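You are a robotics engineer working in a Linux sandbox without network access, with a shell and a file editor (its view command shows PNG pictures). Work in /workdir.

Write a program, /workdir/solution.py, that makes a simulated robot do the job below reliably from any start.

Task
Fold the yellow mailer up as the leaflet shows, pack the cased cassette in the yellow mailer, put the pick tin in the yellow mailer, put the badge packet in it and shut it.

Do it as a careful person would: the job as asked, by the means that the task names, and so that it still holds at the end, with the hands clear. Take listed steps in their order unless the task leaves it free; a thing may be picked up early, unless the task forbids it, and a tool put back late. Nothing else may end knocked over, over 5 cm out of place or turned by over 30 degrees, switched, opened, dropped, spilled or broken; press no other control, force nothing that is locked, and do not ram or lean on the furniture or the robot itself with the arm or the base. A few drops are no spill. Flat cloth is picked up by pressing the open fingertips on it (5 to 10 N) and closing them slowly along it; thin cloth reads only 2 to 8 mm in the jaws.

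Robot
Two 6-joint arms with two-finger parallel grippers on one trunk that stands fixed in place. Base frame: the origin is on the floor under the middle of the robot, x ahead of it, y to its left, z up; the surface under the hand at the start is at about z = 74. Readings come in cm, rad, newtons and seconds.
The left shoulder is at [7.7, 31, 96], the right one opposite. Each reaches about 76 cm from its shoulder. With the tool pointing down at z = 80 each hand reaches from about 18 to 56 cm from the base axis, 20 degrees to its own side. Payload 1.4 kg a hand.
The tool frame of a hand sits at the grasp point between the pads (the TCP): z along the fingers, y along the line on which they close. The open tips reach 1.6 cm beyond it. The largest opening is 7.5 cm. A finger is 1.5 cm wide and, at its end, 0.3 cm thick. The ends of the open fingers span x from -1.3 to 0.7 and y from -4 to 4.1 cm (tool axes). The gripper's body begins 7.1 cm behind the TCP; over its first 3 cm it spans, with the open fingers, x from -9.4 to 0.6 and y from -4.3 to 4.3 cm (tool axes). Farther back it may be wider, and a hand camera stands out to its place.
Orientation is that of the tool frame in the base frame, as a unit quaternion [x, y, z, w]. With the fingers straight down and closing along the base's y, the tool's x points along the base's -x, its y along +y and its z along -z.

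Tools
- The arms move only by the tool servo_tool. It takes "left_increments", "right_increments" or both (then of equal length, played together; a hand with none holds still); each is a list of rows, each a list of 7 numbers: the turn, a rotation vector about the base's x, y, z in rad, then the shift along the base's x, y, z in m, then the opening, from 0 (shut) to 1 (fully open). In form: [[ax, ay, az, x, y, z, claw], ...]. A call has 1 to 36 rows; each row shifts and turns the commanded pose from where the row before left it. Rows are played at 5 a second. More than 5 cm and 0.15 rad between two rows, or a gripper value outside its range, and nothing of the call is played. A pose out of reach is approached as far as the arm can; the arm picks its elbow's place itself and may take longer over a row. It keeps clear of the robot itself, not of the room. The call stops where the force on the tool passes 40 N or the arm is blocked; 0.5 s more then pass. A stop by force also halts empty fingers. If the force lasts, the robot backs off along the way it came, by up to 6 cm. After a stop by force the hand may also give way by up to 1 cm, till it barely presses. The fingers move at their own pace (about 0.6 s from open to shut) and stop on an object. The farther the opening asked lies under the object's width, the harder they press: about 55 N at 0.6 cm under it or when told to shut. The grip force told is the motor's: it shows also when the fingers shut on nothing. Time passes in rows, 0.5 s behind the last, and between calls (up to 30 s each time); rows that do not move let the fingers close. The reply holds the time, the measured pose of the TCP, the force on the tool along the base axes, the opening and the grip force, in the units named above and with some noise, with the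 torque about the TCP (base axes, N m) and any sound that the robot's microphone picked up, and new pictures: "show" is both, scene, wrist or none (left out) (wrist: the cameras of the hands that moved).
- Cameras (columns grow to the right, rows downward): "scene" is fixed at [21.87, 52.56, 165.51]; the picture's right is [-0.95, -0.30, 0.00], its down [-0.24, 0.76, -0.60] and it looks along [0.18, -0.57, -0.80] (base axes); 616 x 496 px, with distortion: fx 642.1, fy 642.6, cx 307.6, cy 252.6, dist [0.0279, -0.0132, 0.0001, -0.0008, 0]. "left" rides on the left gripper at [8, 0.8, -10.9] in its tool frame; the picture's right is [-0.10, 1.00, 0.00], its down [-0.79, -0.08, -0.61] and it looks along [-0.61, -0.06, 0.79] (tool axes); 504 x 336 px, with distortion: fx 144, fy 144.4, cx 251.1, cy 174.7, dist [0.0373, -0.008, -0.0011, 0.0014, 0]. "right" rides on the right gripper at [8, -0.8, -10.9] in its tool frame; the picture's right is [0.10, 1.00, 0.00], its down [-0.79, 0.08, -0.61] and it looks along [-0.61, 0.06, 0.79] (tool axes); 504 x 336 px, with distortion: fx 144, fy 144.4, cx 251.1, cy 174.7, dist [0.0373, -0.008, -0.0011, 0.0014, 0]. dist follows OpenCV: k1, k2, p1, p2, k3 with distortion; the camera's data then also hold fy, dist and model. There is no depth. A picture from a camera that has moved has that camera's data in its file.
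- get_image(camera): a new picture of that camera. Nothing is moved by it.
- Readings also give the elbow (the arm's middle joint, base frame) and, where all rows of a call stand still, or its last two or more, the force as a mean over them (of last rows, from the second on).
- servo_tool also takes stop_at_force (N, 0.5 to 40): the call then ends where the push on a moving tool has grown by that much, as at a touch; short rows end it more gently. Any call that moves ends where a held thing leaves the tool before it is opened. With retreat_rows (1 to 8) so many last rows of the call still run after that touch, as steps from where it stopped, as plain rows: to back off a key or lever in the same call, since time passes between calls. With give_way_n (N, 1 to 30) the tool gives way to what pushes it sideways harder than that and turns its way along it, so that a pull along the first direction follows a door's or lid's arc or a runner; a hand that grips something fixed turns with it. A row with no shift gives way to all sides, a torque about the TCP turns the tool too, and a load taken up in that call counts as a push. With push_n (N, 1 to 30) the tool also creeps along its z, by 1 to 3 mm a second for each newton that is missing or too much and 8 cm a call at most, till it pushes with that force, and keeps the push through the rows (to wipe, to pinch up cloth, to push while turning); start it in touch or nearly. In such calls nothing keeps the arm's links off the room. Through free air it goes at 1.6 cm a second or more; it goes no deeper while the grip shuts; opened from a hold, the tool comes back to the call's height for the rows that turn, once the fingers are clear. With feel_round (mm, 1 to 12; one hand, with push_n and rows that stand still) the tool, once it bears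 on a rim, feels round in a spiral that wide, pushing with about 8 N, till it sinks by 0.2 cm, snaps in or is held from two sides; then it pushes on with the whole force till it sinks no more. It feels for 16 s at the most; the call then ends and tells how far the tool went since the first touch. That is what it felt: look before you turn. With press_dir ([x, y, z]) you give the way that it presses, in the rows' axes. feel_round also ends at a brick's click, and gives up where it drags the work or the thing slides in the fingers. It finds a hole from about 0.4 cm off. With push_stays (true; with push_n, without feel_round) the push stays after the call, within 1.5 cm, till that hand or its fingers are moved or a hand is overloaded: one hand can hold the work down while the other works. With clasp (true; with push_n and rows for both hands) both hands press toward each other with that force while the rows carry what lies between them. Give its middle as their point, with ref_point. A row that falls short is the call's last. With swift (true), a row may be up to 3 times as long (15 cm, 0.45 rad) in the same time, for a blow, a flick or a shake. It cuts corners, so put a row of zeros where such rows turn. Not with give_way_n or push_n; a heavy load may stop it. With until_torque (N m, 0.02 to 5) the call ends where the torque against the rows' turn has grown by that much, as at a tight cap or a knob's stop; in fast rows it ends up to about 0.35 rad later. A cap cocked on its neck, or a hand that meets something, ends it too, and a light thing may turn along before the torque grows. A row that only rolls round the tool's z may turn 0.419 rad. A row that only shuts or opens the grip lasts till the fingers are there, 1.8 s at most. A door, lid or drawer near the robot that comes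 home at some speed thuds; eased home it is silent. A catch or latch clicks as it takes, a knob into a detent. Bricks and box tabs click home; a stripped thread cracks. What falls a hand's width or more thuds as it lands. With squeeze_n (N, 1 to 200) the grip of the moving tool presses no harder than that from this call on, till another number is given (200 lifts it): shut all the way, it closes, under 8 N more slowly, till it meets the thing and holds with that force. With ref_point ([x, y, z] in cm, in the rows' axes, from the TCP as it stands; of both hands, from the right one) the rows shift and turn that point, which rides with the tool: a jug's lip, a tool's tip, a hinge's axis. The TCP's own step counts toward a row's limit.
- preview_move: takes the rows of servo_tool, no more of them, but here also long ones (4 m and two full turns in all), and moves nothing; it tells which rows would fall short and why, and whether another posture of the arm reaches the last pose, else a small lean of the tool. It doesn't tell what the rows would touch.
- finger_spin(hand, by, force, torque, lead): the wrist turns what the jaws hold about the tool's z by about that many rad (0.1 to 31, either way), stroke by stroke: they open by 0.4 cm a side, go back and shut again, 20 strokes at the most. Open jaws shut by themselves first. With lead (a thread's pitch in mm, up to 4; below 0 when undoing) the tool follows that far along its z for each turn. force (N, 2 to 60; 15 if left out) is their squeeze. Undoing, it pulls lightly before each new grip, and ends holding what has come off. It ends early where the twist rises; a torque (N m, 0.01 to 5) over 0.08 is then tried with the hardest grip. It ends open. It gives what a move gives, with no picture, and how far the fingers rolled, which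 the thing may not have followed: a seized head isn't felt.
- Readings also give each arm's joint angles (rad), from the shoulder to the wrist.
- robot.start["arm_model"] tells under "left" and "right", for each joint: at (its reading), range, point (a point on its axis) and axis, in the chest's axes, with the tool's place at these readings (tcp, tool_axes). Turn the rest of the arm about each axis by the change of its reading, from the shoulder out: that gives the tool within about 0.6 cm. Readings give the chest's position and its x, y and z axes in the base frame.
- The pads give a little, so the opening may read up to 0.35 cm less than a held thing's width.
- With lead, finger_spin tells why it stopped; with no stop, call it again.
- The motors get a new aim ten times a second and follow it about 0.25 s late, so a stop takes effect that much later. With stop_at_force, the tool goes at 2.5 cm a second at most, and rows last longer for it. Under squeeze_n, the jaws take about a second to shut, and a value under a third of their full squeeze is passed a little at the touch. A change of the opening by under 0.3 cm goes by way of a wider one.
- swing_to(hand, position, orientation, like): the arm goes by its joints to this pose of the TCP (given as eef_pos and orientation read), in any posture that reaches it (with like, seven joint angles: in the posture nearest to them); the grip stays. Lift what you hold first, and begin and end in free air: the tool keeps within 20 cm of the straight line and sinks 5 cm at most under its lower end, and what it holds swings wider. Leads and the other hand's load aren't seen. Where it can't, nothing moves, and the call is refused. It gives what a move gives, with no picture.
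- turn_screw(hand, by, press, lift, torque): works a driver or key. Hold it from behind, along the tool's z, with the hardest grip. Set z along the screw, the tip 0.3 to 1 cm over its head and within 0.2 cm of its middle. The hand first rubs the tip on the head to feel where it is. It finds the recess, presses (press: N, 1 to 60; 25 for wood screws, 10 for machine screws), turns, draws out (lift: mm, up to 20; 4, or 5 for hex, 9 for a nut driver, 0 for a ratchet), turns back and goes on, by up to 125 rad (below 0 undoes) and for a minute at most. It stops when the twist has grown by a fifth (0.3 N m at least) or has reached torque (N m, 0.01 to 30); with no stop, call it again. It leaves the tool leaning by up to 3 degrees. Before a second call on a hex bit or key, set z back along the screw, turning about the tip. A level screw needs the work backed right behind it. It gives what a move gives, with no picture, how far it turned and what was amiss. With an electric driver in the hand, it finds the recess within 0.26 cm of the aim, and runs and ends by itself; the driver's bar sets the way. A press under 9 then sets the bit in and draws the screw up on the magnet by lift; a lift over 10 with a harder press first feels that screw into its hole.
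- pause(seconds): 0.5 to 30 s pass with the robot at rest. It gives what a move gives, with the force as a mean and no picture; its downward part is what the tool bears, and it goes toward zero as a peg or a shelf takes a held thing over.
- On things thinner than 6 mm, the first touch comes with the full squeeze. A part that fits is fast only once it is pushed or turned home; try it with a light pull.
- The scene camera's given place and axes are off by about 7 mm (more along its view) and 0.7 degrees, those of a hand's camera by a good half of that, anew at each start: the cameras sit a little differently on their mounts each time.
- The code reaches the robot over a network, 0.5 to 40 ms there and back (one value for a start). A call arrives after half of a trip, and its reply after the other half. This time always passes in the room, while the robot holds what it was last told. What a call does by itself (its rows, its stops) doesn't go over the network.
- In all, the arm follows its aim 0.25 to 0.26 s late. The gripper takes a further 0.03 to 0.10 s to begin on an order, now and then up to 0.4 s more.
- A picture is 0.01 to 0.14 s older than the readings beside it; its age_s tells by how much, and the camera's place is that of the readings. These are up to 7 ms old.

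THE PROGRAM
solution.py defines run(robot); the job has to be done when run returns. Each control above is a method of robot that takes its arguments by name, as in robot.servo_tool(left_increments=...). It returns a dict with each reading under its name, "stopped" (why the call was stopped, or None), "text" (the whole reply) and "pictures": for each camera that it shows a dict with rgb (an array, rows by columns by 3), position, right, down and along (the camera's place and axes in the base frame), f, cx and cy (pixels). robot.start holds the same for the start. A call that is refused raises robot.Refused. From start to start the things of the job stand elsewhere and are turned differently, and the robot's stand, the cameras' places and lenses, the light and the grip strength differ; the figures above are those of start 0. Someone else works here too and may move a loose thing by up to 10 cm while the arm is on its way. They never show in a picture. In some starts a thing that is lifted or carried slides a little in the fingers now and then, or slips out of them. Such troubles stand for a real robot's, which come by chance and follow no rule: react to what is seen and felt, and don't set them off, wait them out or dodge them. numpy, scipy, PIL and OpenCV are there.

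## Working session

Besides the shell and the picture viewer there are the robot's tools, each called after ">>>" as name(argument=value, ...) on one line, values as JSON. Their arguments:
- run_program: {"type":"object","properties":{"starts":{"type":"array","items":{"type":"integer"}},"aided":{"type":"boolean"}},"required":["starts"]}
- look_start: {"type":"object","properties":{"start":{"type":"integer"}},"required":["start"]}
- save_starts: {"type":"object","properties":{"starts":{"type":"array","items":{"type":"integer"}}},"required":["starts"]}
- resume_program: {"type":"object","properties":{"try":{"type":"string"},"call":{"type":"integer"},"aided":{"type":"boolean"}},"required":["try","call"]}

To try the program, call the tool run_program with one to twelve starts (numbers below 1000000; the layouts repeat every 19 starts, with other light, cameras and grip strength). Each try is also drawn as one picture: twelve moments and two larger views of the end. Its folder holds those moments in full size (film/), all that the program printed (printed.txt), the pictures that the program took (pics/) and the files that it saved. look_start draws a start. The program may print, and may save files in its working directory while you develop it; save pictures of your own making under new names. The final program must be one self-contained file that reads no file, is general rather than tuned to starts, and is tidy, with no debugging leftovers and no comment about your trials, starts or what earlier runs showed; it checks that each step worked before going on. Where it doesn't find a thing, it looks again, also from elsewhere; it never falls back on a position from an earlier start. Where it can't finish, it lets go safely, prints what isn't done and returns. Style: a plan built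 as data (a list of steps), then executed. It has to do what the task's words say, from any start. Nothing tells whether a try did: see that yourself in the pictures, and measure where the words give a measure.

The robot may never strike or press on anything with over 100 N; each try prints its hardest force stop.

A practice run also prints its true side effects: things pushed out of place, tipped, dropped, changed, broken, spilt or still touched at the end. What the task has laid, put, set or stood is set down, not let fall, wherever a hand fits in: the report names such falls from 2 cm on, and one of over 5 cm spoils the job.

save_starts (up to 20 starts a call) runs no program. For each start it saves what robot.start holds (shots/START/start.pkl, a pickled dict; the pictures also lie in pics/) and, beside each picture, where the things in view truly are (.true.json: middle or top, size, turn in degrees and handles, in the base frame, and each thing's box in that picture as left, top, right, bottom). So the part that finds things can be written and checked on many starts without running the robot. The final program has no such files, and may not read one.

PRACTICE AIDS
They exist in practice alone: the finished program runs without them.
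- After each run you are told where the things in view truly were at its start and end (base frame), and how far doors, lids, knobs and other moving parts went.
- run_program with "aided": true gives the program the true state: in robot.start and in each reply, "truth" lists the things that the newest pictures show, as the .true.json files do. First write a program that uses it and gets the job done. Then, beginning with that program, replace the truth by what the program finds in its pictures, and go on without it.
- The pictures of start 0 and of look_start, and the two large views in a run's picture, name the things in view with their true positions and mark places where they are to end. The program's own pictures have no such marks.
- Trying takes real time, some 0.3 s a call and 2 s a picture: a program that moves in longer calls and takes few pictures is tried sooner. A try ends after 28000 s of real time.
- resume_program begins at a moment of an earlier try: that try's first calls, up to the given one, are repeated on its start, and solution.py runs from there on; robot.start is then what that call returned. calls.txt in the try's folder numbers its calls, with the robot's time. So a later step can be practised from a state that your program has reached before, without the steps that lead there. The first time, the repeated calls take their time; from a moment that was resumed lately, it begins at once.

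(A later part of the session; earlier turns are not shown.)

```bash
cd /workdir; cat dev/b_move.py
```

```text
# ---------------------------------------------------------------- moving

class Trouble(Exception):
    """A step did not work out."""


class Hands:
    """Both arms: their commanded poses, their readings, and moves given as true poses."""

    CORNERS = np.array([*product((-9.4, 0.6), (-4.3, 4.3), (-7.1, -10)), *product((6.7, 9.3), (-2, 2), (-9.6, -12.2)),
                        *product((-7.4, -1.4), (-3, 3), [-20])])

    def __init__(self, robot):
        self.robot = robot
        self.reading = robot.start
        chest = np.array(robot.start["chest position"])
        self.arm = {side: Kinematics(robot.start["arm_model"][side], chest) for side in SIDES}
        self.command = {side: self.read_pose(side) for side in SIDES}
        self.aim = dict(self.command)
        self.opening = {side: JAWS for side in SIDES}
        self.clicks = 0

    def read_pose(self, side):
        rotation = Rotation.from_quat(self.reading[side + "_orientation"]).as_matrix()
        return frame(self.reading[side + "_eef_pos"], rotation)

    def pose(self, side):
        return self.arm[side].actual(self.read_pose(side))

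    def force(self, side):
        return np.array(self.reading[side + "_force"])

    def width(self, side):
        return self.reading[side + "_gripper_width"]

    def reaches(self, side, *poses):
        """Whether the arm gets to all these poses with the hand clear of the table and of the robot's shelf."""
        for pose in poses:
            x, y, z = carry(pose, self.CORNERS).T
            if z.min() < TABLE + 0.8 or np.any((x < 17.5) & (abs(y) < 43) & (z < 88)):
                return False
            arm = self.arm[side]
            if arm.solve(pose)[1] < 0 or arm.solve(arm.command_for(pose))[1] < 0.05:
                return False
        return True

    def play(self, rows, **options):
        """Sends each hand's rows of (command pose, opening); returns why and in which row the arms stopped early."""
        for first in range(0, len(next(iter(rows.values()))), 36):
            increments = {}
            for side in rows:
                increments[side + "_increments"] = []
                for pose, opening in rows[side][first:first + 36]:
                    step = gap(self.command[side], pose)
                    increments[side + "_increments"].append(
                        [*map(float, np.r_[step[3:], step[:3] / 100, np.clip(opening / JAWS, 0, 1)])])
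                    self.command[side], self.opening[side] = pose, opening
            self.reading = self.robot.servo_tool(**increments, **options)
            lines, stopped = self.reading["text"].splitlines(), self.reading["stopped"]
            self.clicks += sum(line.count("click") for line in lines if "heard" in line)
            if stopped:
                number = re.search(r"row (\d+)", stopped)
                row = first + (int(number[1]) - 1 if number else 0)
                self.command = {side: self.read_pose(side) for side in SIDES}
                self.opening.update({side: path[min(row, len(path) - 1)][1] for side, path in rows.items()})
                return stopped, row
            short = [side for side in rows if any(f"{side} hand out of reach" in line for line in lines)]
            if short:
                self.command.update({side: self.read_pose(side) for side in short})
                return f"fell short with the {' and '.join(short)} hand", first
        return None, None

    def reset(self, side):
        """In free air: makes the robot's commanded pose the one noted here, which a stop may have parted."""
        pose = self.command[side]
        self.reading = self.robot.swing_to(hand=side, position=pose[:3, 3].tolist(),
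                                           orientation=Rotation.from_matrix(pose[:3, :3]).as_quat().tolist(),
                                           like=list(self.reading[side + "_joint angles"]))

    def wait(self, seconds):
        """Lets time pass. A stop takes the pressure off both hands, so they then press again."""
        self.reading = self.robot.pause(seconds=seconds)
        if self.reading["stopped"]:
            self.command = {side: self.read_pose(side) for side in SIDES}
            self.move({side: [(self.aim[side], self.opening[side])] for side in SIDES}, step=0.7)

    def move(self, paths, step=4.0, rest=0, resumes=3, **options):
        """Moves hands together along straight legs through their lists of (true pose, opening)."""
        rows, aims, legs = {side: [] for side in paths}, dict(self.aim), []
        for leg in range(max(len(path) for path in paths.values())):
            goals = {side: path[min(leg, len(path) - 1)] for side, path in paths.items()}
            starts = {side: rows[side][-1] if rows[side] else (self.command[side], self.opening[side]) for side in paths}
            ends = {side: self.arm[side].command_for(goals[side][0]) for side in paths}
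            spans = [gap(starts[side][0], ends[side]) for side in paths]
            count = max(max(np.linalg.norm(s[:3]) / step, np.linalg.norm(s[3:]) / 0.13) for s in spans)
            count = max(1, int(np.ceil(count - 0.1)))
            legs += [leg] * count
            for side, (goal, opening) in goals.items():
                start, before = starts[side]
                rows[side] += [(blend(start, ends[side], share), before + share * (opening - before))
                               for share in np.arange(1, count + 1) / count]
                aims[side] = goal
        for side in rows:
            for pose, _ in rows[side]:
                if self.arm[side].solve(pose)[1] < 0:
                    raise Trouble(f"the {side} hand cannot reach {pose[:3, 3].round()}")
        self.aim = aims
        stopped, row = self.play({side: rows[side] + rows[side][-1:] * rest for side in rows}, **options)
        if stopped:
            # Card that snaps out from between open fingers ends a call, though nothing was meant to be held.
            snapped = "left the tool" in stopped and all(self.opening[side] for side in paths if f"{side} hand" in stopped)
            if not (snapped and resumes):
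                raise Trouble(f"the arms {stopped}")
            leg = legs[min(row, len(legs) - 1)]
            left = {side: paths.get(side, [])[leg:] or [(aims[side], self.opening[side])] for side in SIDES}
            self.aim = {side: self.pose(side) for side in SIDES}
            self.move(left, step, rest, resumes - 1, **options)
```

```bash
cd /workdir; cat dev/h_fold.py
```

```text
# ---------------------------------------------------------------- steps: folding up the tray

def springs_back_to(angle):
    """Where a fold comes to rest after it has been bent this far."""
    return 0.55 * (angle - 11)


def near_place(job):
    return squared(max(35, job.room.near + 6), job.middle)


def fold_back_ear(job, side):
    """One hand holds the blank; a finger of the other works the ear's edge up, slips under it and lays it right over."""
    sign, helper, ear = SIDES[side], OTHER[side], f"{side} back ear"

    def finger(x, z, lean=62):
        return put((sign * x, 9.5, z), attitude(90, lean, 90 + sign * 90), -sign * 2.17), 3.75

    def arc(radius, angle):
        x, _, z = spot("right back ear", {"right back ear": angle}, 9 + radius, 0)
        return finger(x, z, max(52, 62 - angle / 10))

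    job.move({side: [finger(17, 12, 40)], helper: [(leaning(-sign * 8, 2, 12, 25), 4)]})
    job.hold_down(helper, -sign * 3.5, 9.5, lean=10, opening=4, depth=3.8)
    job.go(side, finger(16.5, 4))
    for _ in range(4):
        job.expect(ear, job.folds[ear], 0, 60)
        job.look()
        job.go(side, finger(16, 2), finger(15.8, -0.6), step=1)
        job.go(side, finger(12.6, -0.5), step=0.5)
        if job.folds[ear] > 9:
            break
        job.go(side, *[arc(3.6 + angle / 80, angle) for angle in range(10, 61, 10)], step=0.8)
        job.go(side, finger(16.5, 4), step=1.5)
    else:
        raise Trouble(f"the finger does not get under the {ear}")
    job.expect(ear, 90, 0, 120)
    job.go(side, *[arc(3.8, angle) for angle in (*range(10, 171, 16), 180, 190)], step=1.2)
    job.go(side, finger(6, 4, 52), finger(8, 8, 52), step=2)
    job.rise(helper, 6)
    job.move({side: [finger(16, 13, 35)], helper: [(frame((-sign * 10, -4, 7)) @ job.aim(helper), 4)]})
    job.look()


def back_ear_stands(job, side):
    return job.folds[f"{side} back ear"] > 72


def hold_flap(job):
    job.hold_down("left", -16.5, -2, lean=25, opening=JAWS)


def take_back_ear(job):
    """Pinches the right back ear, the handle for the back wall; returns the tool's pose and its lean."""
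    def at(lean):
        return put(spot("right back ear", job.folds, 12.5, 10.9, CARD / 2), attitude(90, lean, 90), depth=0.9)

    job.rise("right")
    lean = job.easiest("right", range(0, 40, 5), lambda lean: [at(lean), raised(at(lean), 7)])
    job.go("right", (raised(at(lean), 7), 3), rest=1)
    job.look()
    job.go("right", (raised(at(lean), 4), 3), (at(lean), 3), step=1.5)
    job.pinch("right", 0.1, 0.6)
    if job.folds["base"] < 5:
        return at(lean), lean
    wall = job.folds["back wall"]
    angles = np.linspace(wall - job.folds["base"], wall + 3, 5)
    job.go("right", *[(with_back_wall(job, at(lean), angle), 0) for angle in angles], step=1.5)
    job.folds["base"] = 0
    hold_flap(job)
    leave_back_ear(job)
    return take_back_ear(job)


def leave_back_ear(job):
    job.grip("right", 3, rest=1)
    job.go("right", (raised(backed(job.aim("right"), 4), 3), 3), step=2)


def with_back_wall(job, tool, angle):
    """Where a tool that holds the back wall gets to as that is turned to an angle."""
    return placement("back wall", {"back wall": angle}) @ invert(placement("back wall", job.folds)) @ tool


def forward_place(job, x, wall):
    """A place near this x from which the lid, raised with the back wall, stays short of what stands behind."""
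    x = max(x + max(0, job.middle) / 2, job.room.near + 10.5)
    return squared(min(x, job.room.far(job.middle) - 32 + 0.27 * wall), job.middle)


def crease_back_wall(job, rest, forward):
    """Bends the back wall up so that it stays at an angle; takes the mailer forward unless that needs another go."""
    tool, lean = take_back_ear(job)
    job.rise("left")
    start = job.folds["back wall"]
    top = min(11 + (rest + 6) / 0.55, start + 62 - lean)
    end = max(start, springs_back_to(top))
    place = forward_place(job, forward, end) if forward and (end > rest + 1 or start > rest - 4) else near_place(job)
    job.expect("back wall", start, 0, 70)
    angles = np.linspace(start, top, 9)[1:]
    job.go("right", *[(job.towards(place, (angle - start) / (top - start)) @ with_back_wall(job, tool, angle), 0)
                      for angle in angles], step=1.5, rest=10)
    job.go("right", *[(job.towards(place) @ with_back_wall(job, tool, angle), 0)
                      for angle in np.linspace(top, end + 2, 5)[1:]], step=1.5)
    job.mailer.pose, job.folds["back wall"] = place, end
    if end < 40:
        hold_flap(job)
    leave_back_ear(job)
    job.look(1.5)


def back_wall_stays(job, rest, forward):
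    behind = forward and forward_place(job, forward, rest)[0, 3] - job.mailer.pose[0, 3] > 2.5
    return job.folds["back wall"] > rest - 4 and not behind


def crease_front_wall(job):
    """The left hand holds the front wall down while the right tips the rest of the blank up."""
    def thumb(z, x=-7):
        return put((x, -7.6, z), attitude(0, 20, 0)), 0

    def tipped(angle):
        return about(np.array([0, -5.9, CARD / 2]), X, angle) @ tool, 0

    tool, _ = take_back_ear(job)
    job.rise("left")
    job.go("left", thumb(12, -10), thumb(8), thumb(1.5))
    job.go("left", thumb(-1.8), step=0.7)
    top = job.easiest("right", range(72, 40, -4), lambda angle: [tipped(angle)[0]])
    job.expect("front wall", 22, 0, 50)
    job.go("right", *[tipped(angle) for angle in np.linspace(0, top, 9)[1:]], step=1.5, rest=10)
    job.go("right", *[tipped(angle) for angle in np.linspace(top, 24, 6)[1:]], step=2)
    job.go("left", thumb(3), thumb(12, -12))
    job.go("right", *[tipped(angle) for angle in (16, 8, 0)], step=2, rest=2)
    job.look(1.5)
    hold_flap(job)
    leave_back_ear(job)


def front_wall_is_creased(job):
    return job.folds["front wall"] > 15


def stand_front_wall(job):
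    """The left hand pinches the front wall's edge and bends it far over, so that it springs back to upright."""
    def hand(angle, tilt, opening, along=5.5, inward=CARD / 2, slant=45, outer=False, sink=0.0):
        axes = np.c_[np.cross(Z, heading(90 - slant)), Z, heading(90 - slant)]
        rotation = placement("front wall", {"front wall": tilt})[:3, :3] @ axes
        point = spot("front wall", {"front wall": angle}, -5, -5.9 - along, inward) - sink * Z
        return put(point, rotation, -opening / 2 * outer), opening

    def under():
        start = job.folds["front wall"]
        return hand(start, max(55, start), 4, 5.8, -0.9, outer=True)[0]

    job.move({"right": [(leaning(14, 0, 14, 20), 3)], "left": [(put((-12, -10, 13), attitude(45, 20, 45)), 4)]})
    job.go("left", (backed(under(), 5), 4), step=3, rest=1)
    job.look()
    start = job.folds["front wall"]
    job.expect("front wall", start, 0, 120)
    job.go("left", (backed(under(), 4), 4), (under(), 4), step=1)
    first = max(60, start)
    job.go("left", hand(max(40, start), max(58, start), 2.5, inward=0, outer=True), hand(first, first, 0, sink=0.8),
           step=0.7, rest=2)
    job.check_hold("left", 0.1, 0.6)
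    place = near_place(job)
    job.go("left", *[(job.towards(place, min(1, (angle - first) / (115 - first))) @ hand(angle, angle, 0, sink=0.2 + angle / 150)[0], 0)
                     for angle in np.linspace(first, 126, 8)[1:]], step=1.5)
    job.mailer.pose, job.folds["front wall"] = place, 122
    job.expect("front wall", 122, 90, 140)
    job.look(1.5)
    job.hold_down("right", 4.6, 3, lean=10, opening=1.5, depth=3.6)
    job.expect("front wall", 86, 30, 120)
    job.go("left", hand(140, 120, 2.4, 6.2, 0, outer=True), hand(152, 108, 3.3, 6.4, 0, 40, True),
           hand(166, 96, 3.8, 6.4, 0, 38, True), step=1)
    job.go("left", hand(180, 94, 3.8, 6.6, 0, 38, True), step=0.7)
    job.hands.wait(15)
    off = hand(80, 90, 3.8, 6.2, -0.7, 38, True)[0]
    job.go("left", *[hand(angle, 90, 3.8, 6.2, 0, 38, True) for angle in range(165, 89, -15)], (off, 3.8),
           (backed(off, 5), 3.8), step=1.5)
    for side in SIDES:
        job.expect(f"{side} front ear", -10, -30, 20)
    job.stand_by("left")
    job.look()


def front_wall_stands(job):
    return job.folds["front wall"] > 74


def fold_front_ear(job, side):
    """One hand holds the blank; the other pinches the ear from above and turns it right round."""
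    sign, ear = SIDES[side], f"{side} front ear"

    def hand(angle, turned=None, wall=None):
        folds = {**job.folds, "front wall": wall or job.folds["front wall"]}
        rotation = placement(ear, {**folds, ear: turned or angle})[:3, :3] @ np.c_[-sign * X, sign * Z, Y]
        return put(spot(ear, {**folds, ear: angle}, sign * 12.9, -10.7, CARD / 2), rotation)

    job.hold_down(OTHER[side], -sign * 16.5, 0, opening=JAWS, depth=2.0)
    job.rise(side)
    first = max(28, job.folds[ear])
    job.go(side, (backed(hand(job.folds[ear], first), 7), 4), rest=1)
    job.look()
    start = job.folds[ear]
    job.expect(ear, 90, -20, 130)
    job.go(side, (backed(hand(start, first), 5), 4), (hand(start, first), 4), step=1.5)
    job.go(side, (hand(first), 0), step=0.7, rest=2)
    job.check_hold(side, 0.1, 0.6)
    job.go(side, *[(hand(angle), 0) for angle in np.linspace(first, 168, 13)[1:]], step=1, rest=15)
    # An ear on a wall that leans outward would prop the side wall's top up, so the wall is left leaning inward.
    job.go(side, *[(hand(angle), 0) for angle in range(150, 89, -12)], (hand(90, wall=97), 0), step=1, rest=2)
    job.grip(side, 3, rest=1)
    job.go(side, (raised(job.aim(side), 8), 3), step=2)
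    job.folds["front wall"] = 86
    job.look()


def front_ear_stands(job, side):
    return 75 < job.folds[f"{side} front ear"] < 110


def hold_back_wall_up(job):
    if job.folds["base"] < 5 and job.folds["left outer wall"] < 15:
        hold_flap(job)
    tool, _ = take_back_ear(job)
    job.rise("left", 9)
    start, place = job.folds["back wall"], near_place(job)
    job.go("right", *[(job.towards(place, share) @ with_back_wall(job, tool, start + share * (95 - start)), 0)
                      for share in np.linspace(0, 1, 7)[1:]], step=1.5, rest=5)
    job.mailer.pose = place
    job.expect("back wall", 92, 76, 104)
    job.look(1.5)


def take_side_wall(job, side, y=2.5, z=4.0, lean=45):
    """Pinches a finished side wall; returns the tool's pose."""
    x = SIDES[side] * 8.95
    job.go(side, (leaning(x, 0.5, 12, lean), 3.2), (leaning(x, y, z, lean), 3.2), step=2)
    job.pinch(side, 0.6, 1.4)
    return leaning(x, y, z, lean)


def wall_hand(side, x, z, lean, opening):
    """A hand at a side wall with the inner face of its outer finger at a point, leant toward the box."""
    sign = SIDES[side]
    return put((sign * x, 0.5, z), turn(Y, sign * lean) @ attitude(90, 30, 90), sign * opening / 2), opening


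def lift_side_wall(job, side, held):
    """The other hand rolls the box, so that a finger gets under the long flap and stands it up."""
    sign, helper = SIDES[side], OTHER[side]

    def under(outer, bend, along):
        folds = {"right outer wall": outer, "right wall top": bend, "right inner wall": bend}
        return wall_hand(side, *spot("right inner wall", folds, 17.32 + along, 0)[::2], min(55, 38 + outer / 2.5), 0)

    rolled = about(np.array([-sign * 9.32, 0, 0]), Y, -sign * 9) @ held
    job.move({helper: [(rolled, 0)], side: [wall_hand(side, 26.5, 9, 25, 0)]}, step=2)
    job.go(side, wall_hand(side, 26, 1.3, 32, 0), wall_hand(side, 24, 1.2, 40, 0), wall_hand(side, 21.8, 1.4, 46, 0), step=1.5)
    job.move({helper: [(held, 0)], side: [under(25, 4, 3.2)]}, step=1)
    job.go(side, *[under(angle, angle / 8, 2.8) for angle in (40, 55, 70, 85)], step=1.5)
    job.folds.update({f"{side} wall top": 6, f"{side} inner wall": 5})
    job.expect(f"{side} outer wall", 84, 0, 100)
    job.look()
    if job.folds[f"{side} outer wall"] < 65:
        raise Trouble(f"the {side} wall did not come up")


def over_wall(side, angle, radius, lean, opening, ahead=0.0):
    """A hand with a finger on the long flap as that is folded over the top of a side wall by an angle."""
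    x, _, z = np.array([9.32, 0, 7.46]) + turn(Y, -angle) @ [-ahead, 0, radius]
    return wall_hand(side, x, z, lean, opening)


def catching_path(side):
    """The way of a hand onto a side wall that has been rolled before and has sprung half open."""
    return [wall_hand(side, *place, 6.4) for place in ((19, 15, 40), (14, 12, 52), (12, 9.5, 55), (7, 10, 45))]


def curling_path(side):
    return [over_wall(side, *values) for values in
            ((70, 4.1, 28, 6.4, 0.5), (95, 4.5, 14, 6.4, 0.5), (120, 5.0, 0, 5.8, 0.4), (138, 5.8, -10, 5.6, 0.3))]


def curl_side_wall(job, side, held):
    """One finger rolls the long flap inward and down while the other stays outside the wall."""
    if job.folds[f"{side} wall top"] + job.folds[f"{side} inner wall"] < 45:
        lift_side_wall(job, side, held)
        path = [over_wall(side, *values) for values in ((10, 3.4, 55, 3), (20, 3.5, 52, 5.5), (45, 3.8, 42, 6.2, 0.4))]
    else:
        first, *path = catching_path(side)
        job.go(side, first)
    job.go(side, *path, step=1.2)
    job.go(side, *curling_path(side), step=1)
    job.folds.update({f"{side} outer wall": 90, f"{side} wall top": 95, f"{side} inner wall": 42})


def seat_side_wall(job, side):
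    """Squeezes the inner wall against the outer, then presses the wall down with the palm till its tabs click home."""
    def squeezing(opening):
        x, _, z = np.array([9.5, 0, 7.6]) + turn(Y, -15) @ [-opening, 0, -4.9]
        return wall_hand(side, x, z, -15, opening)

    def astride(z, opening, back=0.0):
        return leaning(SIDES[side] * 8.9, 0.5 - back, z, 33), opening

    clicks = job.hands.clicks
    job.go(side, squeezing(4.6), squeezing(1.6), step=0.5)
    for slack in (1.0, 0.85, 1.15):
        job.grip(side, 0, rest=3)
        job.go(side, astride(3, 0), step=0.5)
        job.check_hold(side, 0.6, 1.4)
        job.grip(side, slack, rest=3)
        for depth in np.arange(1, 6.1, 0.7):
            job.go(side, astride(-depth, slack, depth / 4), step=0.5)
            if job.hands.force(side)[2] > 25:
                break
        job.go(side, astride(2.5, slack), step=1)
        if job.hands.clicks > clicks:
            break
    else:
        job.go(side, *[*catching_path(side), *curling_path(side)][::-1], step=1.2)
        raise Trouble(f"the tabs of the {side} wall do not click home")
    job.go(side, astride(3, 2.5), step=1)
    for part in ("outer wall", "wall top", "inner wall", "front ear", "back ear"):
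        job.folds[f"{side} {part}"] = 90
        job.mailer.locked.add(f"{side} {part}")


def leave_side_wall(job, side):
    """Opens the fingers and draws them out, tipped away from the other hand."""
    sign = SIDES[side]
    tipped = about(np.array([sign * 8.95, 0, 6.5]), Y, sign * 14) @ job.aim(side)
    job.grip(side, 3.2, rest=1)
    job.go(side, (tipped, 3.2), (frame((sign * 1.5, -2, 7)) @ tipped, 3.2), step=2)
    job.stand_by(side)


def roll_wall(job, side):
    """Rolls a side wall in over the ears. The first needs the back wall held up, the second is held by the first."""
    if side == "left":
        hold_back_wall_up(job)
        curl_side_wall(job, side, about(np.array([0, 5.9, CARD / 2]), X, -4) @ job.aim("right"))
    else:
        curl_side_wall(job, side, take_side_wall(job, "left", z=4.2, lean=52))
        leave_side_wall(job, "left")
        job.look()
    seat_side_wall(job, side)
    leave_side_wall(job, side)
    if side == "left":
        leave_back_ear(job)
        job.stand_by("right")
    job.expect("back wall", 85, 30, 95)
    job.look(2)


def wall_is_rolled(job, side):
    return min(job.folds[f"{side} outer wall"], job.folds["back wall"]) > 76


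def move_box(job, place):
    tool = take_side_wall(job, "left", z=3.5)
    job.go("left", (job.towards(place) @ tool, 0), step=1.5, rest=2)
    job.mailer.pose = place


def place_box(job):
    job.middle = PACKING_PLACE[1, 3]
    move_box(job, PACKING_PLACE)
    leave_side_wall(job, "left")
    job.packing = True
    job.look(1.5)


def box_is_placed(job):
    offset = gap(job.mailer.pose, PACKING_PLACE)
    return np.hypot(*offset[:2]) < 2.5 and abs(np.degrees(offset[5])) < 6


# ---------------------------------------------------------------- steps: shutting the lid

def crease_tuck(job):
    """The left hand holds the box while the right pinches the tuck flap and bends it forward."""
    def hand(lid, tuck, opening, tilt=None):
        folds = {**job.folds, "lid": lid, "tuck": tuck}
        axes = np.c_[np.cross(Z, -heading(55)), Z, -heading(55)]
        rotation = placement("tuck", {**folds, "tuck": tilt or tuck})[:3, :3] @ axes
        return put(spot("tuck", folds, 4, 28.95, CARD / 2), rotation), opening

    job.packing = False
    move_box(job, squared(41.5, -1))
    job.look()
    lid, tuck = job.folds["lid"], job.folds["tuck"]
    job.expect("tuck", 46, 0, 70)
    job.go("right", (backed(hand(lid, tuck, 5, tuck + 15)[0], 5.5), 5))
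    job.go("right", hand(lid, tuck, 5, tuck + 12), step=1.5)
    job.go("right", hand(3, tuck + 6, 0), rest=2)
    job.check_hold("right", 0.1, 0.6)
    job.go("right", *[hand(3 - angle / 8.4, angle, 0) for angle in np.linspace(tuck + 6, 92, 7)[1:]], step=1.5)
    job.go("right", *[hand((48 - angle) / 6, angle, 0) for angle in (80, 65, 48)], step=1.5)
    job.go("right", hand(0, 48, 4), (backed(hand(0, 48, 4)[0], 5), 4), step=2)
    job.go("right", (leaning(20, -3, 22, 30), 4))
    leave_side_wall(job, "left")
    job.look()


def tuck_is_creased(job):
    return job.folds["tuck"] > 35


def enter_wings(job):
    """Both hands pinch the lid's wings, fold them in and start them between the walls. One then presses the lid on."""
    def hand(side, wing, lid, tilt=0):
        sign, name = SIDES[side], f"{side} lid wing"
        wing = max(wing, start[name])
        fingers = -heading(90 - sign * 48)
        axes = np.c_[np.cross(sign * Z, fingers), sign * Z, fingers]
        rotation = placement(name, {**start, "lid": lid, name: max(wing, tilt)})[:3, :3] @ axes
        return put(spot(name, {**start, "lid": lid, name: wing}, sign * 12.68, 20.2, CARD / 2), rotation)

    def both(opening, *states, back=0, **options):
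        job.move({side: [(backed(hand(side, *state), back), opening) for state in states] for side in SIDES}, **options)

    def leave_wing(side):
        tool = hand(side, 90, low)
        job.go(side, (tool, 2.5), (backed(tool, 3.5), 2.5), step=1.5)
        job.go(side, (frame((SIDES[side] * 7, 0, 2)) @ backed(tool, 3.5) @ frame(rotation=turn(Y, 15)), 2.5))
        job.stand_by(side)

    def on_tuck(lid, tuck, off=0.2):
        return put(spot("tuck", {**start, "lid": lid, "tuck": tuck}, 2.5, 27.75, -off), attitude(90, 15, 90)), 0

    start = dict(job.folds)
    lid = start["lid"]
    both(5, (0, lid, 18), back=5, rest=1)
    job.look()
    both(5, (0, lid, 14), step=1.5)
    both(0, (8, lid), rest=2)
    for side in SIDES:
        job.check_hold(side, 0.1, 0.6)
        job.expect(f"{side} lid wing", 88, 40, 100)
    both(0, *[(wing, lid) for wing in (15, 30, 45, 60, 75, 86, 93)], step=1.5)
    job.look()
    low = min(job.easiest(side, np.arange(120, 109, -2) - start["back wall"],
                          lambda angle: [backed(hand(side, 93, angle), back) for back in (0, 3.5)]) for side in SIDES)
    both(0, *[(93, angle) for angle in np.linspace(lid, low, 5)[1:]], step=0.7, rest=2)
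    job.folds["lid"] = low
    leave_wing("right")
    job.go("right", (leaning(18, -4, 24, 20), 0), on_tuck(low, start["tuck"], 4))
    job.go("right", on_tuck(low, start["tuck"] + 6), step=1)
    leave_wing("left")
    job.go("right", *[on_tuck(angle, 44 + angle / 4) for angle in np.linspace(low, 72, 9)[1:]], step=0.8, rest=5)
    job.go("right", (raised(job.aim("right"), 9), 0), step=1.5)
    job.stand_by()
    job.expect("lid", 42, 0, 70)
    job.expect("tuck", 45, 20, 80)
    for side in SIDES:
        job.expect(f"{side} lid wing", 86, 35, 95)
    job.look(1.5)


def wings_are_in(job):
    return job.folds["lid"] > 30 and all(job.folds[f"{side} lid wing"] > 72 for side in SIDES)


def shut_lid(job):
    """The left hand backs the box. The right one forks the tuck flap, steers it behind the front wall and presses."""
    def prop(x, y, z):
        return put((x, y, z), attitude(0, 54, 0)), 5.5

    bias = np.zeros(3)

    def fork(y, z, lean, opening=JAWS, finger=1, step=0.6):
        rotation = turn(X, lean) @ turn(Y, 20) @ attitude(180)
        tip = np.array([0.7, finger * opening / 2, 1.6])
        job.go("right", (frame((0, y, z) + bias - rotation @ tip, rotation), opening), step=step)
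        reached = carry(invert(job.mailer.pose) @ job.hands.pose("right"), tip)
        bias[1:] = np.clip(bias + 0.7 * ((0, y, z) - reached), -2.5, 2.5)[1:]

    job.go("left", prop(-15, 9, 11), prop(-13, 11.2, 6), prop(3, 11.2, 5))
    job.go("left", prop(3, 9.2, 5), step=0.7)
    fork(-6, 21, 15, step=4)
    job.look(1.5)
    fork(-6, 15.8, 15, step=1)
    for y, z in ((-6.1, 14), (-5.5, 12.3), (-4.3, 11.2), (-4.1, 10.8)):
        fork(y, z, 18)
    for y, z, lean, opening in ((-4.1, 10.4, 22, 5.6), (-4.2, 9.4, 27, 5.3), (-4.4, 8.4, 32, 5.2)):
        fork(y, z, lean, opening)
    bias[1] = 0
    for y, z, lean, opening in ((-0.3, 10.5, 20, 6), (-0.4, 10, 5, JAWS), (-0.6, 8.5, 0, JAWS), (-0.6, 6.8, 0, JAWS)):
        fork(y, z, lean, opening, finger=-1)
    job.expect("lid", 95, 10, 100)
    job.expect("tuck", 84, 30, 100)
    job.go("right", (raised(job.aim("right"), 10), JAWS), step=1)
    job.go("left", prop(3, 11.2, 5), prop(-14, 11.2, 7))
    job.stand_by()
    job.look(1.5)


def lid_is_shut(job):
    return job.folds["lid"] + job.folds["back wall"] > 172
```

```bash
cd /workdir; cat dev/f_job.py dev/i_plan.py dev/c_model.py
```

```text
# ---------------------------------------------------------------- the job at hand

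WORLD = np.eye(4)

# Opposite corners of the folded tray, of its upright lid with the wings, and of the tuck flap.
OPEN_BOX = [((-9.6, -6.6, 0), (9.6, 6.8, 7.8)), ((-14.7, 6.3, 8), (14.7, 7.8, 18.6)), ((-8, 7, 18), (8, 8.8, 26))]


def put(point, rotation, aside=0.0, depth=1.6):
    """The pose of a tool so turned whose fingertip, this far aside of its middle, is at the point."""
    return frame(np.asarray(point) - rotation @ [0.05, aside, depth], rotation)


def leaning(x, y, z, lean=0):
    """In the mailer's frame: fingertips at a point, with the hand's back and its lean toward the lid."""
    return put((x, y, z), attitude(90, lean, 90))


def raised(pose, height):
    return frame((0, 0, height)) @ pose


def backed(pose, distance):
    return pose @ frame((0, 0, -distance))


def squared(x, y):
    """The mailer's pose at a place on the table, with its lid away from the robot."""
    return frame((x, y, TABLE), turn(Z, -90))


class Job:
    """The robot and what it knows. Paths are lists of (tool pose, opening), by default in the mailer's frame."""

    def __init__(self, robot):
        self.robot = robot
        self.hands = Hands(robot)
        self.mailer = Mailer(self.hands)
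        self.items = {item.name: item for item in things_to_pack()}
        self.room = None
        self.middle = -4.0
        self.packing = False
        self.unsure = {}

    @property
    def folds(self):
        return self.mailer.folds

    @property
    def box(self):
        """The pose of the box while it stands open to be packed."""
        return self.mailer.pose if self.packing else None

    def views(self, *cameras):
        return [self.mailer.view(camera, self.robot.get_image(camera=camera)["pictures"][camera])
                for camera in cameras or ("scene", *SIDES)]

    def expect(self, name, angle, low, high):
        """Notes that a fold is about to change, so that the next look measures it."""
        self.folds[name], self.unsure[name] = angle, (low, high)

    def look(self, doubt=1.0):
        views = self.views()
        if not self.mailer.track(views, doubt, self.unsure):
            raise Trouble("the mailer does not look as expected")
        self.unsure = {}
        return views

    def move(self, paths, base=None, **options):
        base = self.mailer.pose if base is None else base
        paths = {side: [(base @ pose, opening) for pose, opening in path] for side, path in paths.items()}
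        self.hands.move(paths, **options)

    def go(self, side, *path, **options):
        self.move({side: path}, **options)

    def aim(self, side):
        return invert(self.mailer.pose) @ self.hands.aim[side]

    def grip(self, side, opening, **options):
        self.go(side, (self.aim(side), opening), **options)

    def rise(self, side, height=12):
        """Takes a hand straight up to at least this height over the table."""
        now = self.aim(side)
        if now[2, 3] < height - 1:
            self.go(side, (raised(now, height - now[2, 3]), self.hands.opening[side]))

    def pinch(self, side, low, high, **options):
        """Shuts the fingers and makes sure that they hold something of about this thickness."""
        self.grip(side, 0, rest=2, **options)
        self.check_hold(side, low, high)

    def check_hold(self, side, low, high):
        if not low < self.hands.width(side) < high:
            raise Trouble(f"the {side} fingers read {self.hands.width(side):.1f} cm")

    def reaches(self, side, *poses):
        return self.hands.reaches(side, *[self.mailer.pose @ pose for pose in poses])

    def is_clear(self, side, poses, box):
        """Whether a hand, with a thing in it, gets to these poses in the world and keeps off the open box, if any."""
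        def clearance(pose):
            balls = np.r_[arm_balls(self.hands.arm[side], pose, JAWS), [[*pose[:3, 3], 4]]]
            points = carry(invert(box), balls[:, :3])
            return min((np.linalg.norm(points - np.clip(points, *corners), axis=1) - balls[:, 3]).min()
                       for corners in OPEN_BOX)

        return self.hands.reaches(side, *poses) and (box is None or all(clearance(pose) > 0.7 for pose in poses))

    def way_round(self, side, start, goal, box):
        """Poses in the world that lead to a goal, as far out from the box as they need to be; None if there are none."""
        if box is None:
            return [goal]
        outward = SIDES[side] * box[:3, 0]
        for distance in (-99, 23, 28, 33):
            way = [frame(outward * max(0, distance - outward @ (pose - box)[:3, 3])) @ pose for pose in (start, goal)]
            legs = [(a, b, np.linalg.norm(gap(a, b) * (1, 1, 1, 9, 9, 9))) for a, b in zip([start, *way], [*way, goal])]
            poses = [blend(a, b, 1 - along / length) for a, b, length in legs for along in np.arange(0, length - 0.1, 4)]
            if self.is_clear(side, poses, box):
                return [*way, goal]
        return None

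    def travel(self, side, goal, opening, **options):
        """Takes a hand to a pose in the world, round the box if that is in the way."""
        way = self.way_round(side, self.hands.aim[side], goal, self.box) or [goal]
        self.go(side, *[(pose, opening) for pose in way], base=WORLD, **options)

    def easiest(self, side, choices, poses_for):
        """The first choice whose poses are all in reach."""
        for choice in choices:
            if self.reaches(side, *poses_for(choice)):
                return choice
        raise Trouble(f"the work is out of the {side} hand's reach")

    def towards(self, place, share=1.0):
        """The motion, in the mailer's frame, that takes the mailer this share of the way to a place."""
        return invert(self.mailer.pose) @ blend(self.mailer.pose, place, share)

    def hold_down(self, side, x, y, lean=0, opening=3, depth=2.4):
        """Presses the fingertips on card that lies on the table, leaning the hand as far as its reach needs."""
        def hand(z, lean, aside):
            return put((x, y, z), attitude(90, lean, 90 + SIDES[side] * aside))

        choices = product([*range(lean, 50, 5), *range(lean - 5, -1, -5)], (0, 35))
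        choice = self.easiest(side, choices, lambda choice: [hand(z, *choice) for z in (12, -depth)])
        self.go(side, (hand(12, *choice), opening), (hand(1.5, *choice), opening))
        self.go(side, (hand(CARD - depth, *choice), opening), step=0.7)

    def miss(self, side, pose):
        """The shift, in the mailer's frame, from where the tool is to a pose."""
        return pose[:3, 3] - carry(invert(self.mailer.pose), self.hands.pose(side)[:3, 3])

    def drag(self, paths, extra=6, limit=7.0):
        """Slides pressed fingertips along paths, leading each hand by as much as friction holds it back."""
        leads = dict.fromkeys(paths, np.zeros(3))
        last = len(next(iter(paths.values()))) - 1
        for index in [*range(last), *[last] * extra]:
            self.move({side: [(frame(leads[side]) @ path[index], self.hands.opening[side])] for side, path in paths.items()},
                      step=1.0)
            misses = {side: self.miss(side, path[index]) * (1, 1, 0) for side, path in paths.items()}
            for side, path in paths.items():
                lead = np.clip(leads[side] + 0.7 * misses[side], -limit, limit)
                ahead = raised(path[min(index + 1, last)], 1)
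                leads[side] = next((lead * share for share in (1, 0.75, 0.5) if self.reaches(side, frame(lead * share) @ ahead)), 0 * lead)
            if index == last and np.abs(list(misses.values())).max() < 0.5:
                break
        self.move({side: [(path[-1], self.hands.opening[side])] for side, path in paths.items()})

    def stand_by(self, *sides):
        """Takes hands up and out to the sides, from where their cameras see the work."""
        paths = {}
        for side in sides or SIDES:
            now, opening = self.hands.aim[side], self.hands.opening[side]
            home = put((34, self.middle - SIDES[side] * 21, TABLE + 17), attitude(0, 20, 0))
            rise = max(0, TABLE + 13 - now[2, 3])
            ways = [frame(now[:3, 3] + rise * Z, blend(now, home, share)[:3, :3]) for share in (0, 0.25, 0.5, 1)]
            up = next((way for way in ways if self.hands.reaches(side, way)), home)
            way = self.way_round(side, up, home, self.box) or [home]
            paths[side] = [(up, opening), *[(pose, 4) for pose in way]]
        self.move(paths, WORLD, squeeze_n=200)


# ---------------------------------------------------------------- the plan

# A step's "springs" name the folds that move if it has to let go midway: likely angle, least and most.
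Step = namedtuple("Step", "title act check arguments springs tries", defaults=(None, (), {}, 4))

BACK = {"back wall": (25, 0, 70)}
LID = {"lid": (15, -10, 100), "tuck": (45, 20, 100), "left lid wing": (55, -5, 95), "right lid wing": (55, -5, 95)}


def sprung_wall(side):
    return {f"{side} outer wall": (48, 0, 92), f"{side} wall top": (45, 0, 92), f"{side} inner wall": (35, 0, 100)}


PLAN = [
    Step("find the mailer and the things to pack", survey),
    Step("make room for folding", make_room, has_room, ("ears",), tries=6),
    Step("square the blank up", square_up, is_square, tries=6),
    Step("fold the left back ear", fold_back_ear, back_ear_stands, ("left",), {"left back ear": (45, 0, 120)}),
    Step("fold the right back ear", fold_back_ear, back_ear_stands, ("right",), {"right back ear": (45, 0, 120)}),
    Step("make room for rolling the walls", make_room, has_room, ("walls",)),
    Step("crease the back wall", crease_back_wall, back_wall_stays, (18, 38.5), BACK),
    Step("crease the front wall", crease_front_wall, front_wall_is_creased, (), {"front wall": (15, 0, 50)}),
    Step("bend the back wall further", crease_back_wall, back_wall_stays, (33, None), BACK),
    Step("raise the back wall halfway", crease_back_wall, back_wall_stays, (44, 41), BACK),
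    Step("stand the front wall up", stand_front_wall, front_wall_stands, (), {"front wall": (60, 0, 120)}),
    Step("fold the right front ear in", fold_front_ear, front_ear_stands, ("right",), {"right front ear": (45, -20, 130)}),
    Step("fold the left front ear in", fold_front_ear, front_ear_stands, ("left",), {"left front ear": (45, -20, 130)}),
    Step("roll the left wall in", roll_wall, wall_is_rolled, ("left",), {"back wall": (45, 20, 95), **sprung_wall("left")}),
    Step("roll the right wall in", roll_wall, wall_is_rolled, ("right",), sprung_wall("right")),
    Step("set the box in the middle", place_box, box_is_placed),
    Step("pack the cased cassette", pack, is_packed, ("cased cassette",), tries=6),
    Step("pack the pick tin", pack, is_packed, ("pick tin",), tries=6),
    Step("pack the badge packet", pack, is_packed, ("badge packet",), tries=6),
    Step("crease the tuck flap", crease_tuck, tuck_is_creased, (), {"lid": (0, -10, 20), "tuck": (25, 0, 70)}),
    Step("fold the lid's wings in", enter_wings, wings_are_in, (), LID),
    Step("shut the lid", shut_lid, lid_is_shut, (), {"lid": (45, 10, 100), "tuck": (50, 20, 100)}),
]


def let_go(job):
    """Opens both hands a little, backs them off the work and takes them up."""
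    hands = job.hands
    for side in SIDES:
        opening = min(JAWS, max(3, hands.width(side) + 1))
        now = hands.aim[side] = hands.pose(side)
        job.go(side, (now, opening), base=WORLD, rest=2)
        if now[2, 3] < TABLE + 12 and hands.reaches(side, backed(now, 4)):
            job.go(side, (backed(now, 4), opening), base=WORLD, step=1.5)
    job.stand_by()
    for side in SIDES:
        hands.reset(side)


def recover(job, step):
    """After trouble: lets go and sees how things now stand; tells whether that worked."""
    try:
        let_go(job)
        if job.room:
            for name, limits in step.springs.items():
                if name not in job.mailer.locked:
                    job.expect(name, *limits)
            job.look(3)
        return True
    except (Trouble, job.robot.Refused) as trouble:
        print(f"Trouble while letting go: {trouble}.")
        return False


def carry_out(job, step):
    """Tries a step till its check passes; tells whether it did."""
    for _ in range(step.tries):
        try:
            step.act(job, *step.arguments)
            seen = True
        except (Trouble, job.robot.Refused) as trouble:
            print(f"Trouble ({step.title}): {trouble}.")
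            seen = recover(job, step) and step.check is not None
        if seen and (step.check is None or step.check(job, *step.arguments)):
            return True
        print(f"Not yet done: {step.title}.")
    return False


def run(robot):
    job = Job(robot)
    for index, step in enumerate(PLAN):
        if not carry_out(job, step):
            print("Not done: " + "; ".join(rest.title for rest in PLAN[index:]) + ".")
            return
    print("The mailer is folded, packed and shut.")

# ---------------------------------------------------------------- the mailer
# Its frame has the origin under the middle of the base, x to the right and y toward the lid.
# The base's own fold angle tells how far the weight of the lid has rocked the mailer back.

CARD = 0.3


def mirrored(half):
    return half + [(-x, y) for x, y in half[::-1]]


def cut_pattern():
    """Each panel's parent, the way it sticks out, its crease's distance that way, and its flat outline."""
    panels = {
        "base": (None, -Y, -5.9, mirrored([(9.32, -5.9), (9.32, 5.9)])),
        "front wall": ("base", -Y, 5.9, mirrored([(0.2, -12.1), (0.8, -12.4), (1.1, -13.15), (9, -13.15), (9, -5.9)])),
        "back wall": ("base", Y, 5.9, mirrored([(9, 5.9), (9, 13.2)])),
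        "lid": ("back wall", Y, 13.2, mirrored([(8.3, 13.2), (8.3, 24.75)])),
        "tuck": ("lid", Y, 24.75, mirrored([(7.85, 24.75), (7.8, 29.5), (7.5, 30.5), (6.8, 31.2), (5.8, 31.55)])),
    }
    ear = [(9, 6.2), (14, 6.2), (14.35, 6.6), (14.35, 11.4), (11.9, 12.8), (9, 13)]
    inner = [(17.32, -5.6), (24.25, -5.35), (24.25, -4.1), (24.55, -4.1), (24.55, -2.1), (24.25, -2.1)]
    wing = [(8.18, 13.45), (9.5, 13.7), (10.7, 14.3), (12, 15.3), (13.3, 16.7), (14.6, 18.3), (14.6, 21.75),
            (8.18, 24.1)]
    for side, sign in SIDES.items():
        for name, parent, crease, outline in [
            ("front ear", "front wall", 9, [(x, -y) for x, y in ear[::-1]]),
            ("back ear", "back wall", 9, ear),
            ("outer wall", "base", 9.32, [(9.32, -6), (16.63, -6), (16.63, 6), (9.32, 6)]),
            ("wall top", f"{side} outer wall", 16.63, [(16.63, -5.65), (17.32, -5.65), (17.32, 5.65), (16.63, 5.65)]),
            ("inner wall", f"{side} wall top", 17.32, inner + [(x, -y) for x, y in inner[::-1]]),
            ("lid wing", "lid", 8.18, wing),
        ]:
            panels[f"{side} {name}"] = (parent, sign * X, crease, [(sign * x, y) for x, y in outline[::sign]])
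    return panels


PANELS = cut_pattern()


def placement(name, folds):
    """Takes a panel from its place in the flat blank to its place under these fold angles."""
    if name is None:
        return np.eye(4)
    parent, outward, crease, _ = PANELS[name]
    return placement(parent, folds) @ about(outward * crease + Z * CARD / 2, np.cross(outward, Z), folds.get(name, 0))


def spot(name, folds, x, y, z=0.0):
    """Where a point of a panel gets to; z is 0 on its outer face."""
    return carry(placement(name, folds), [x, y, z])
```

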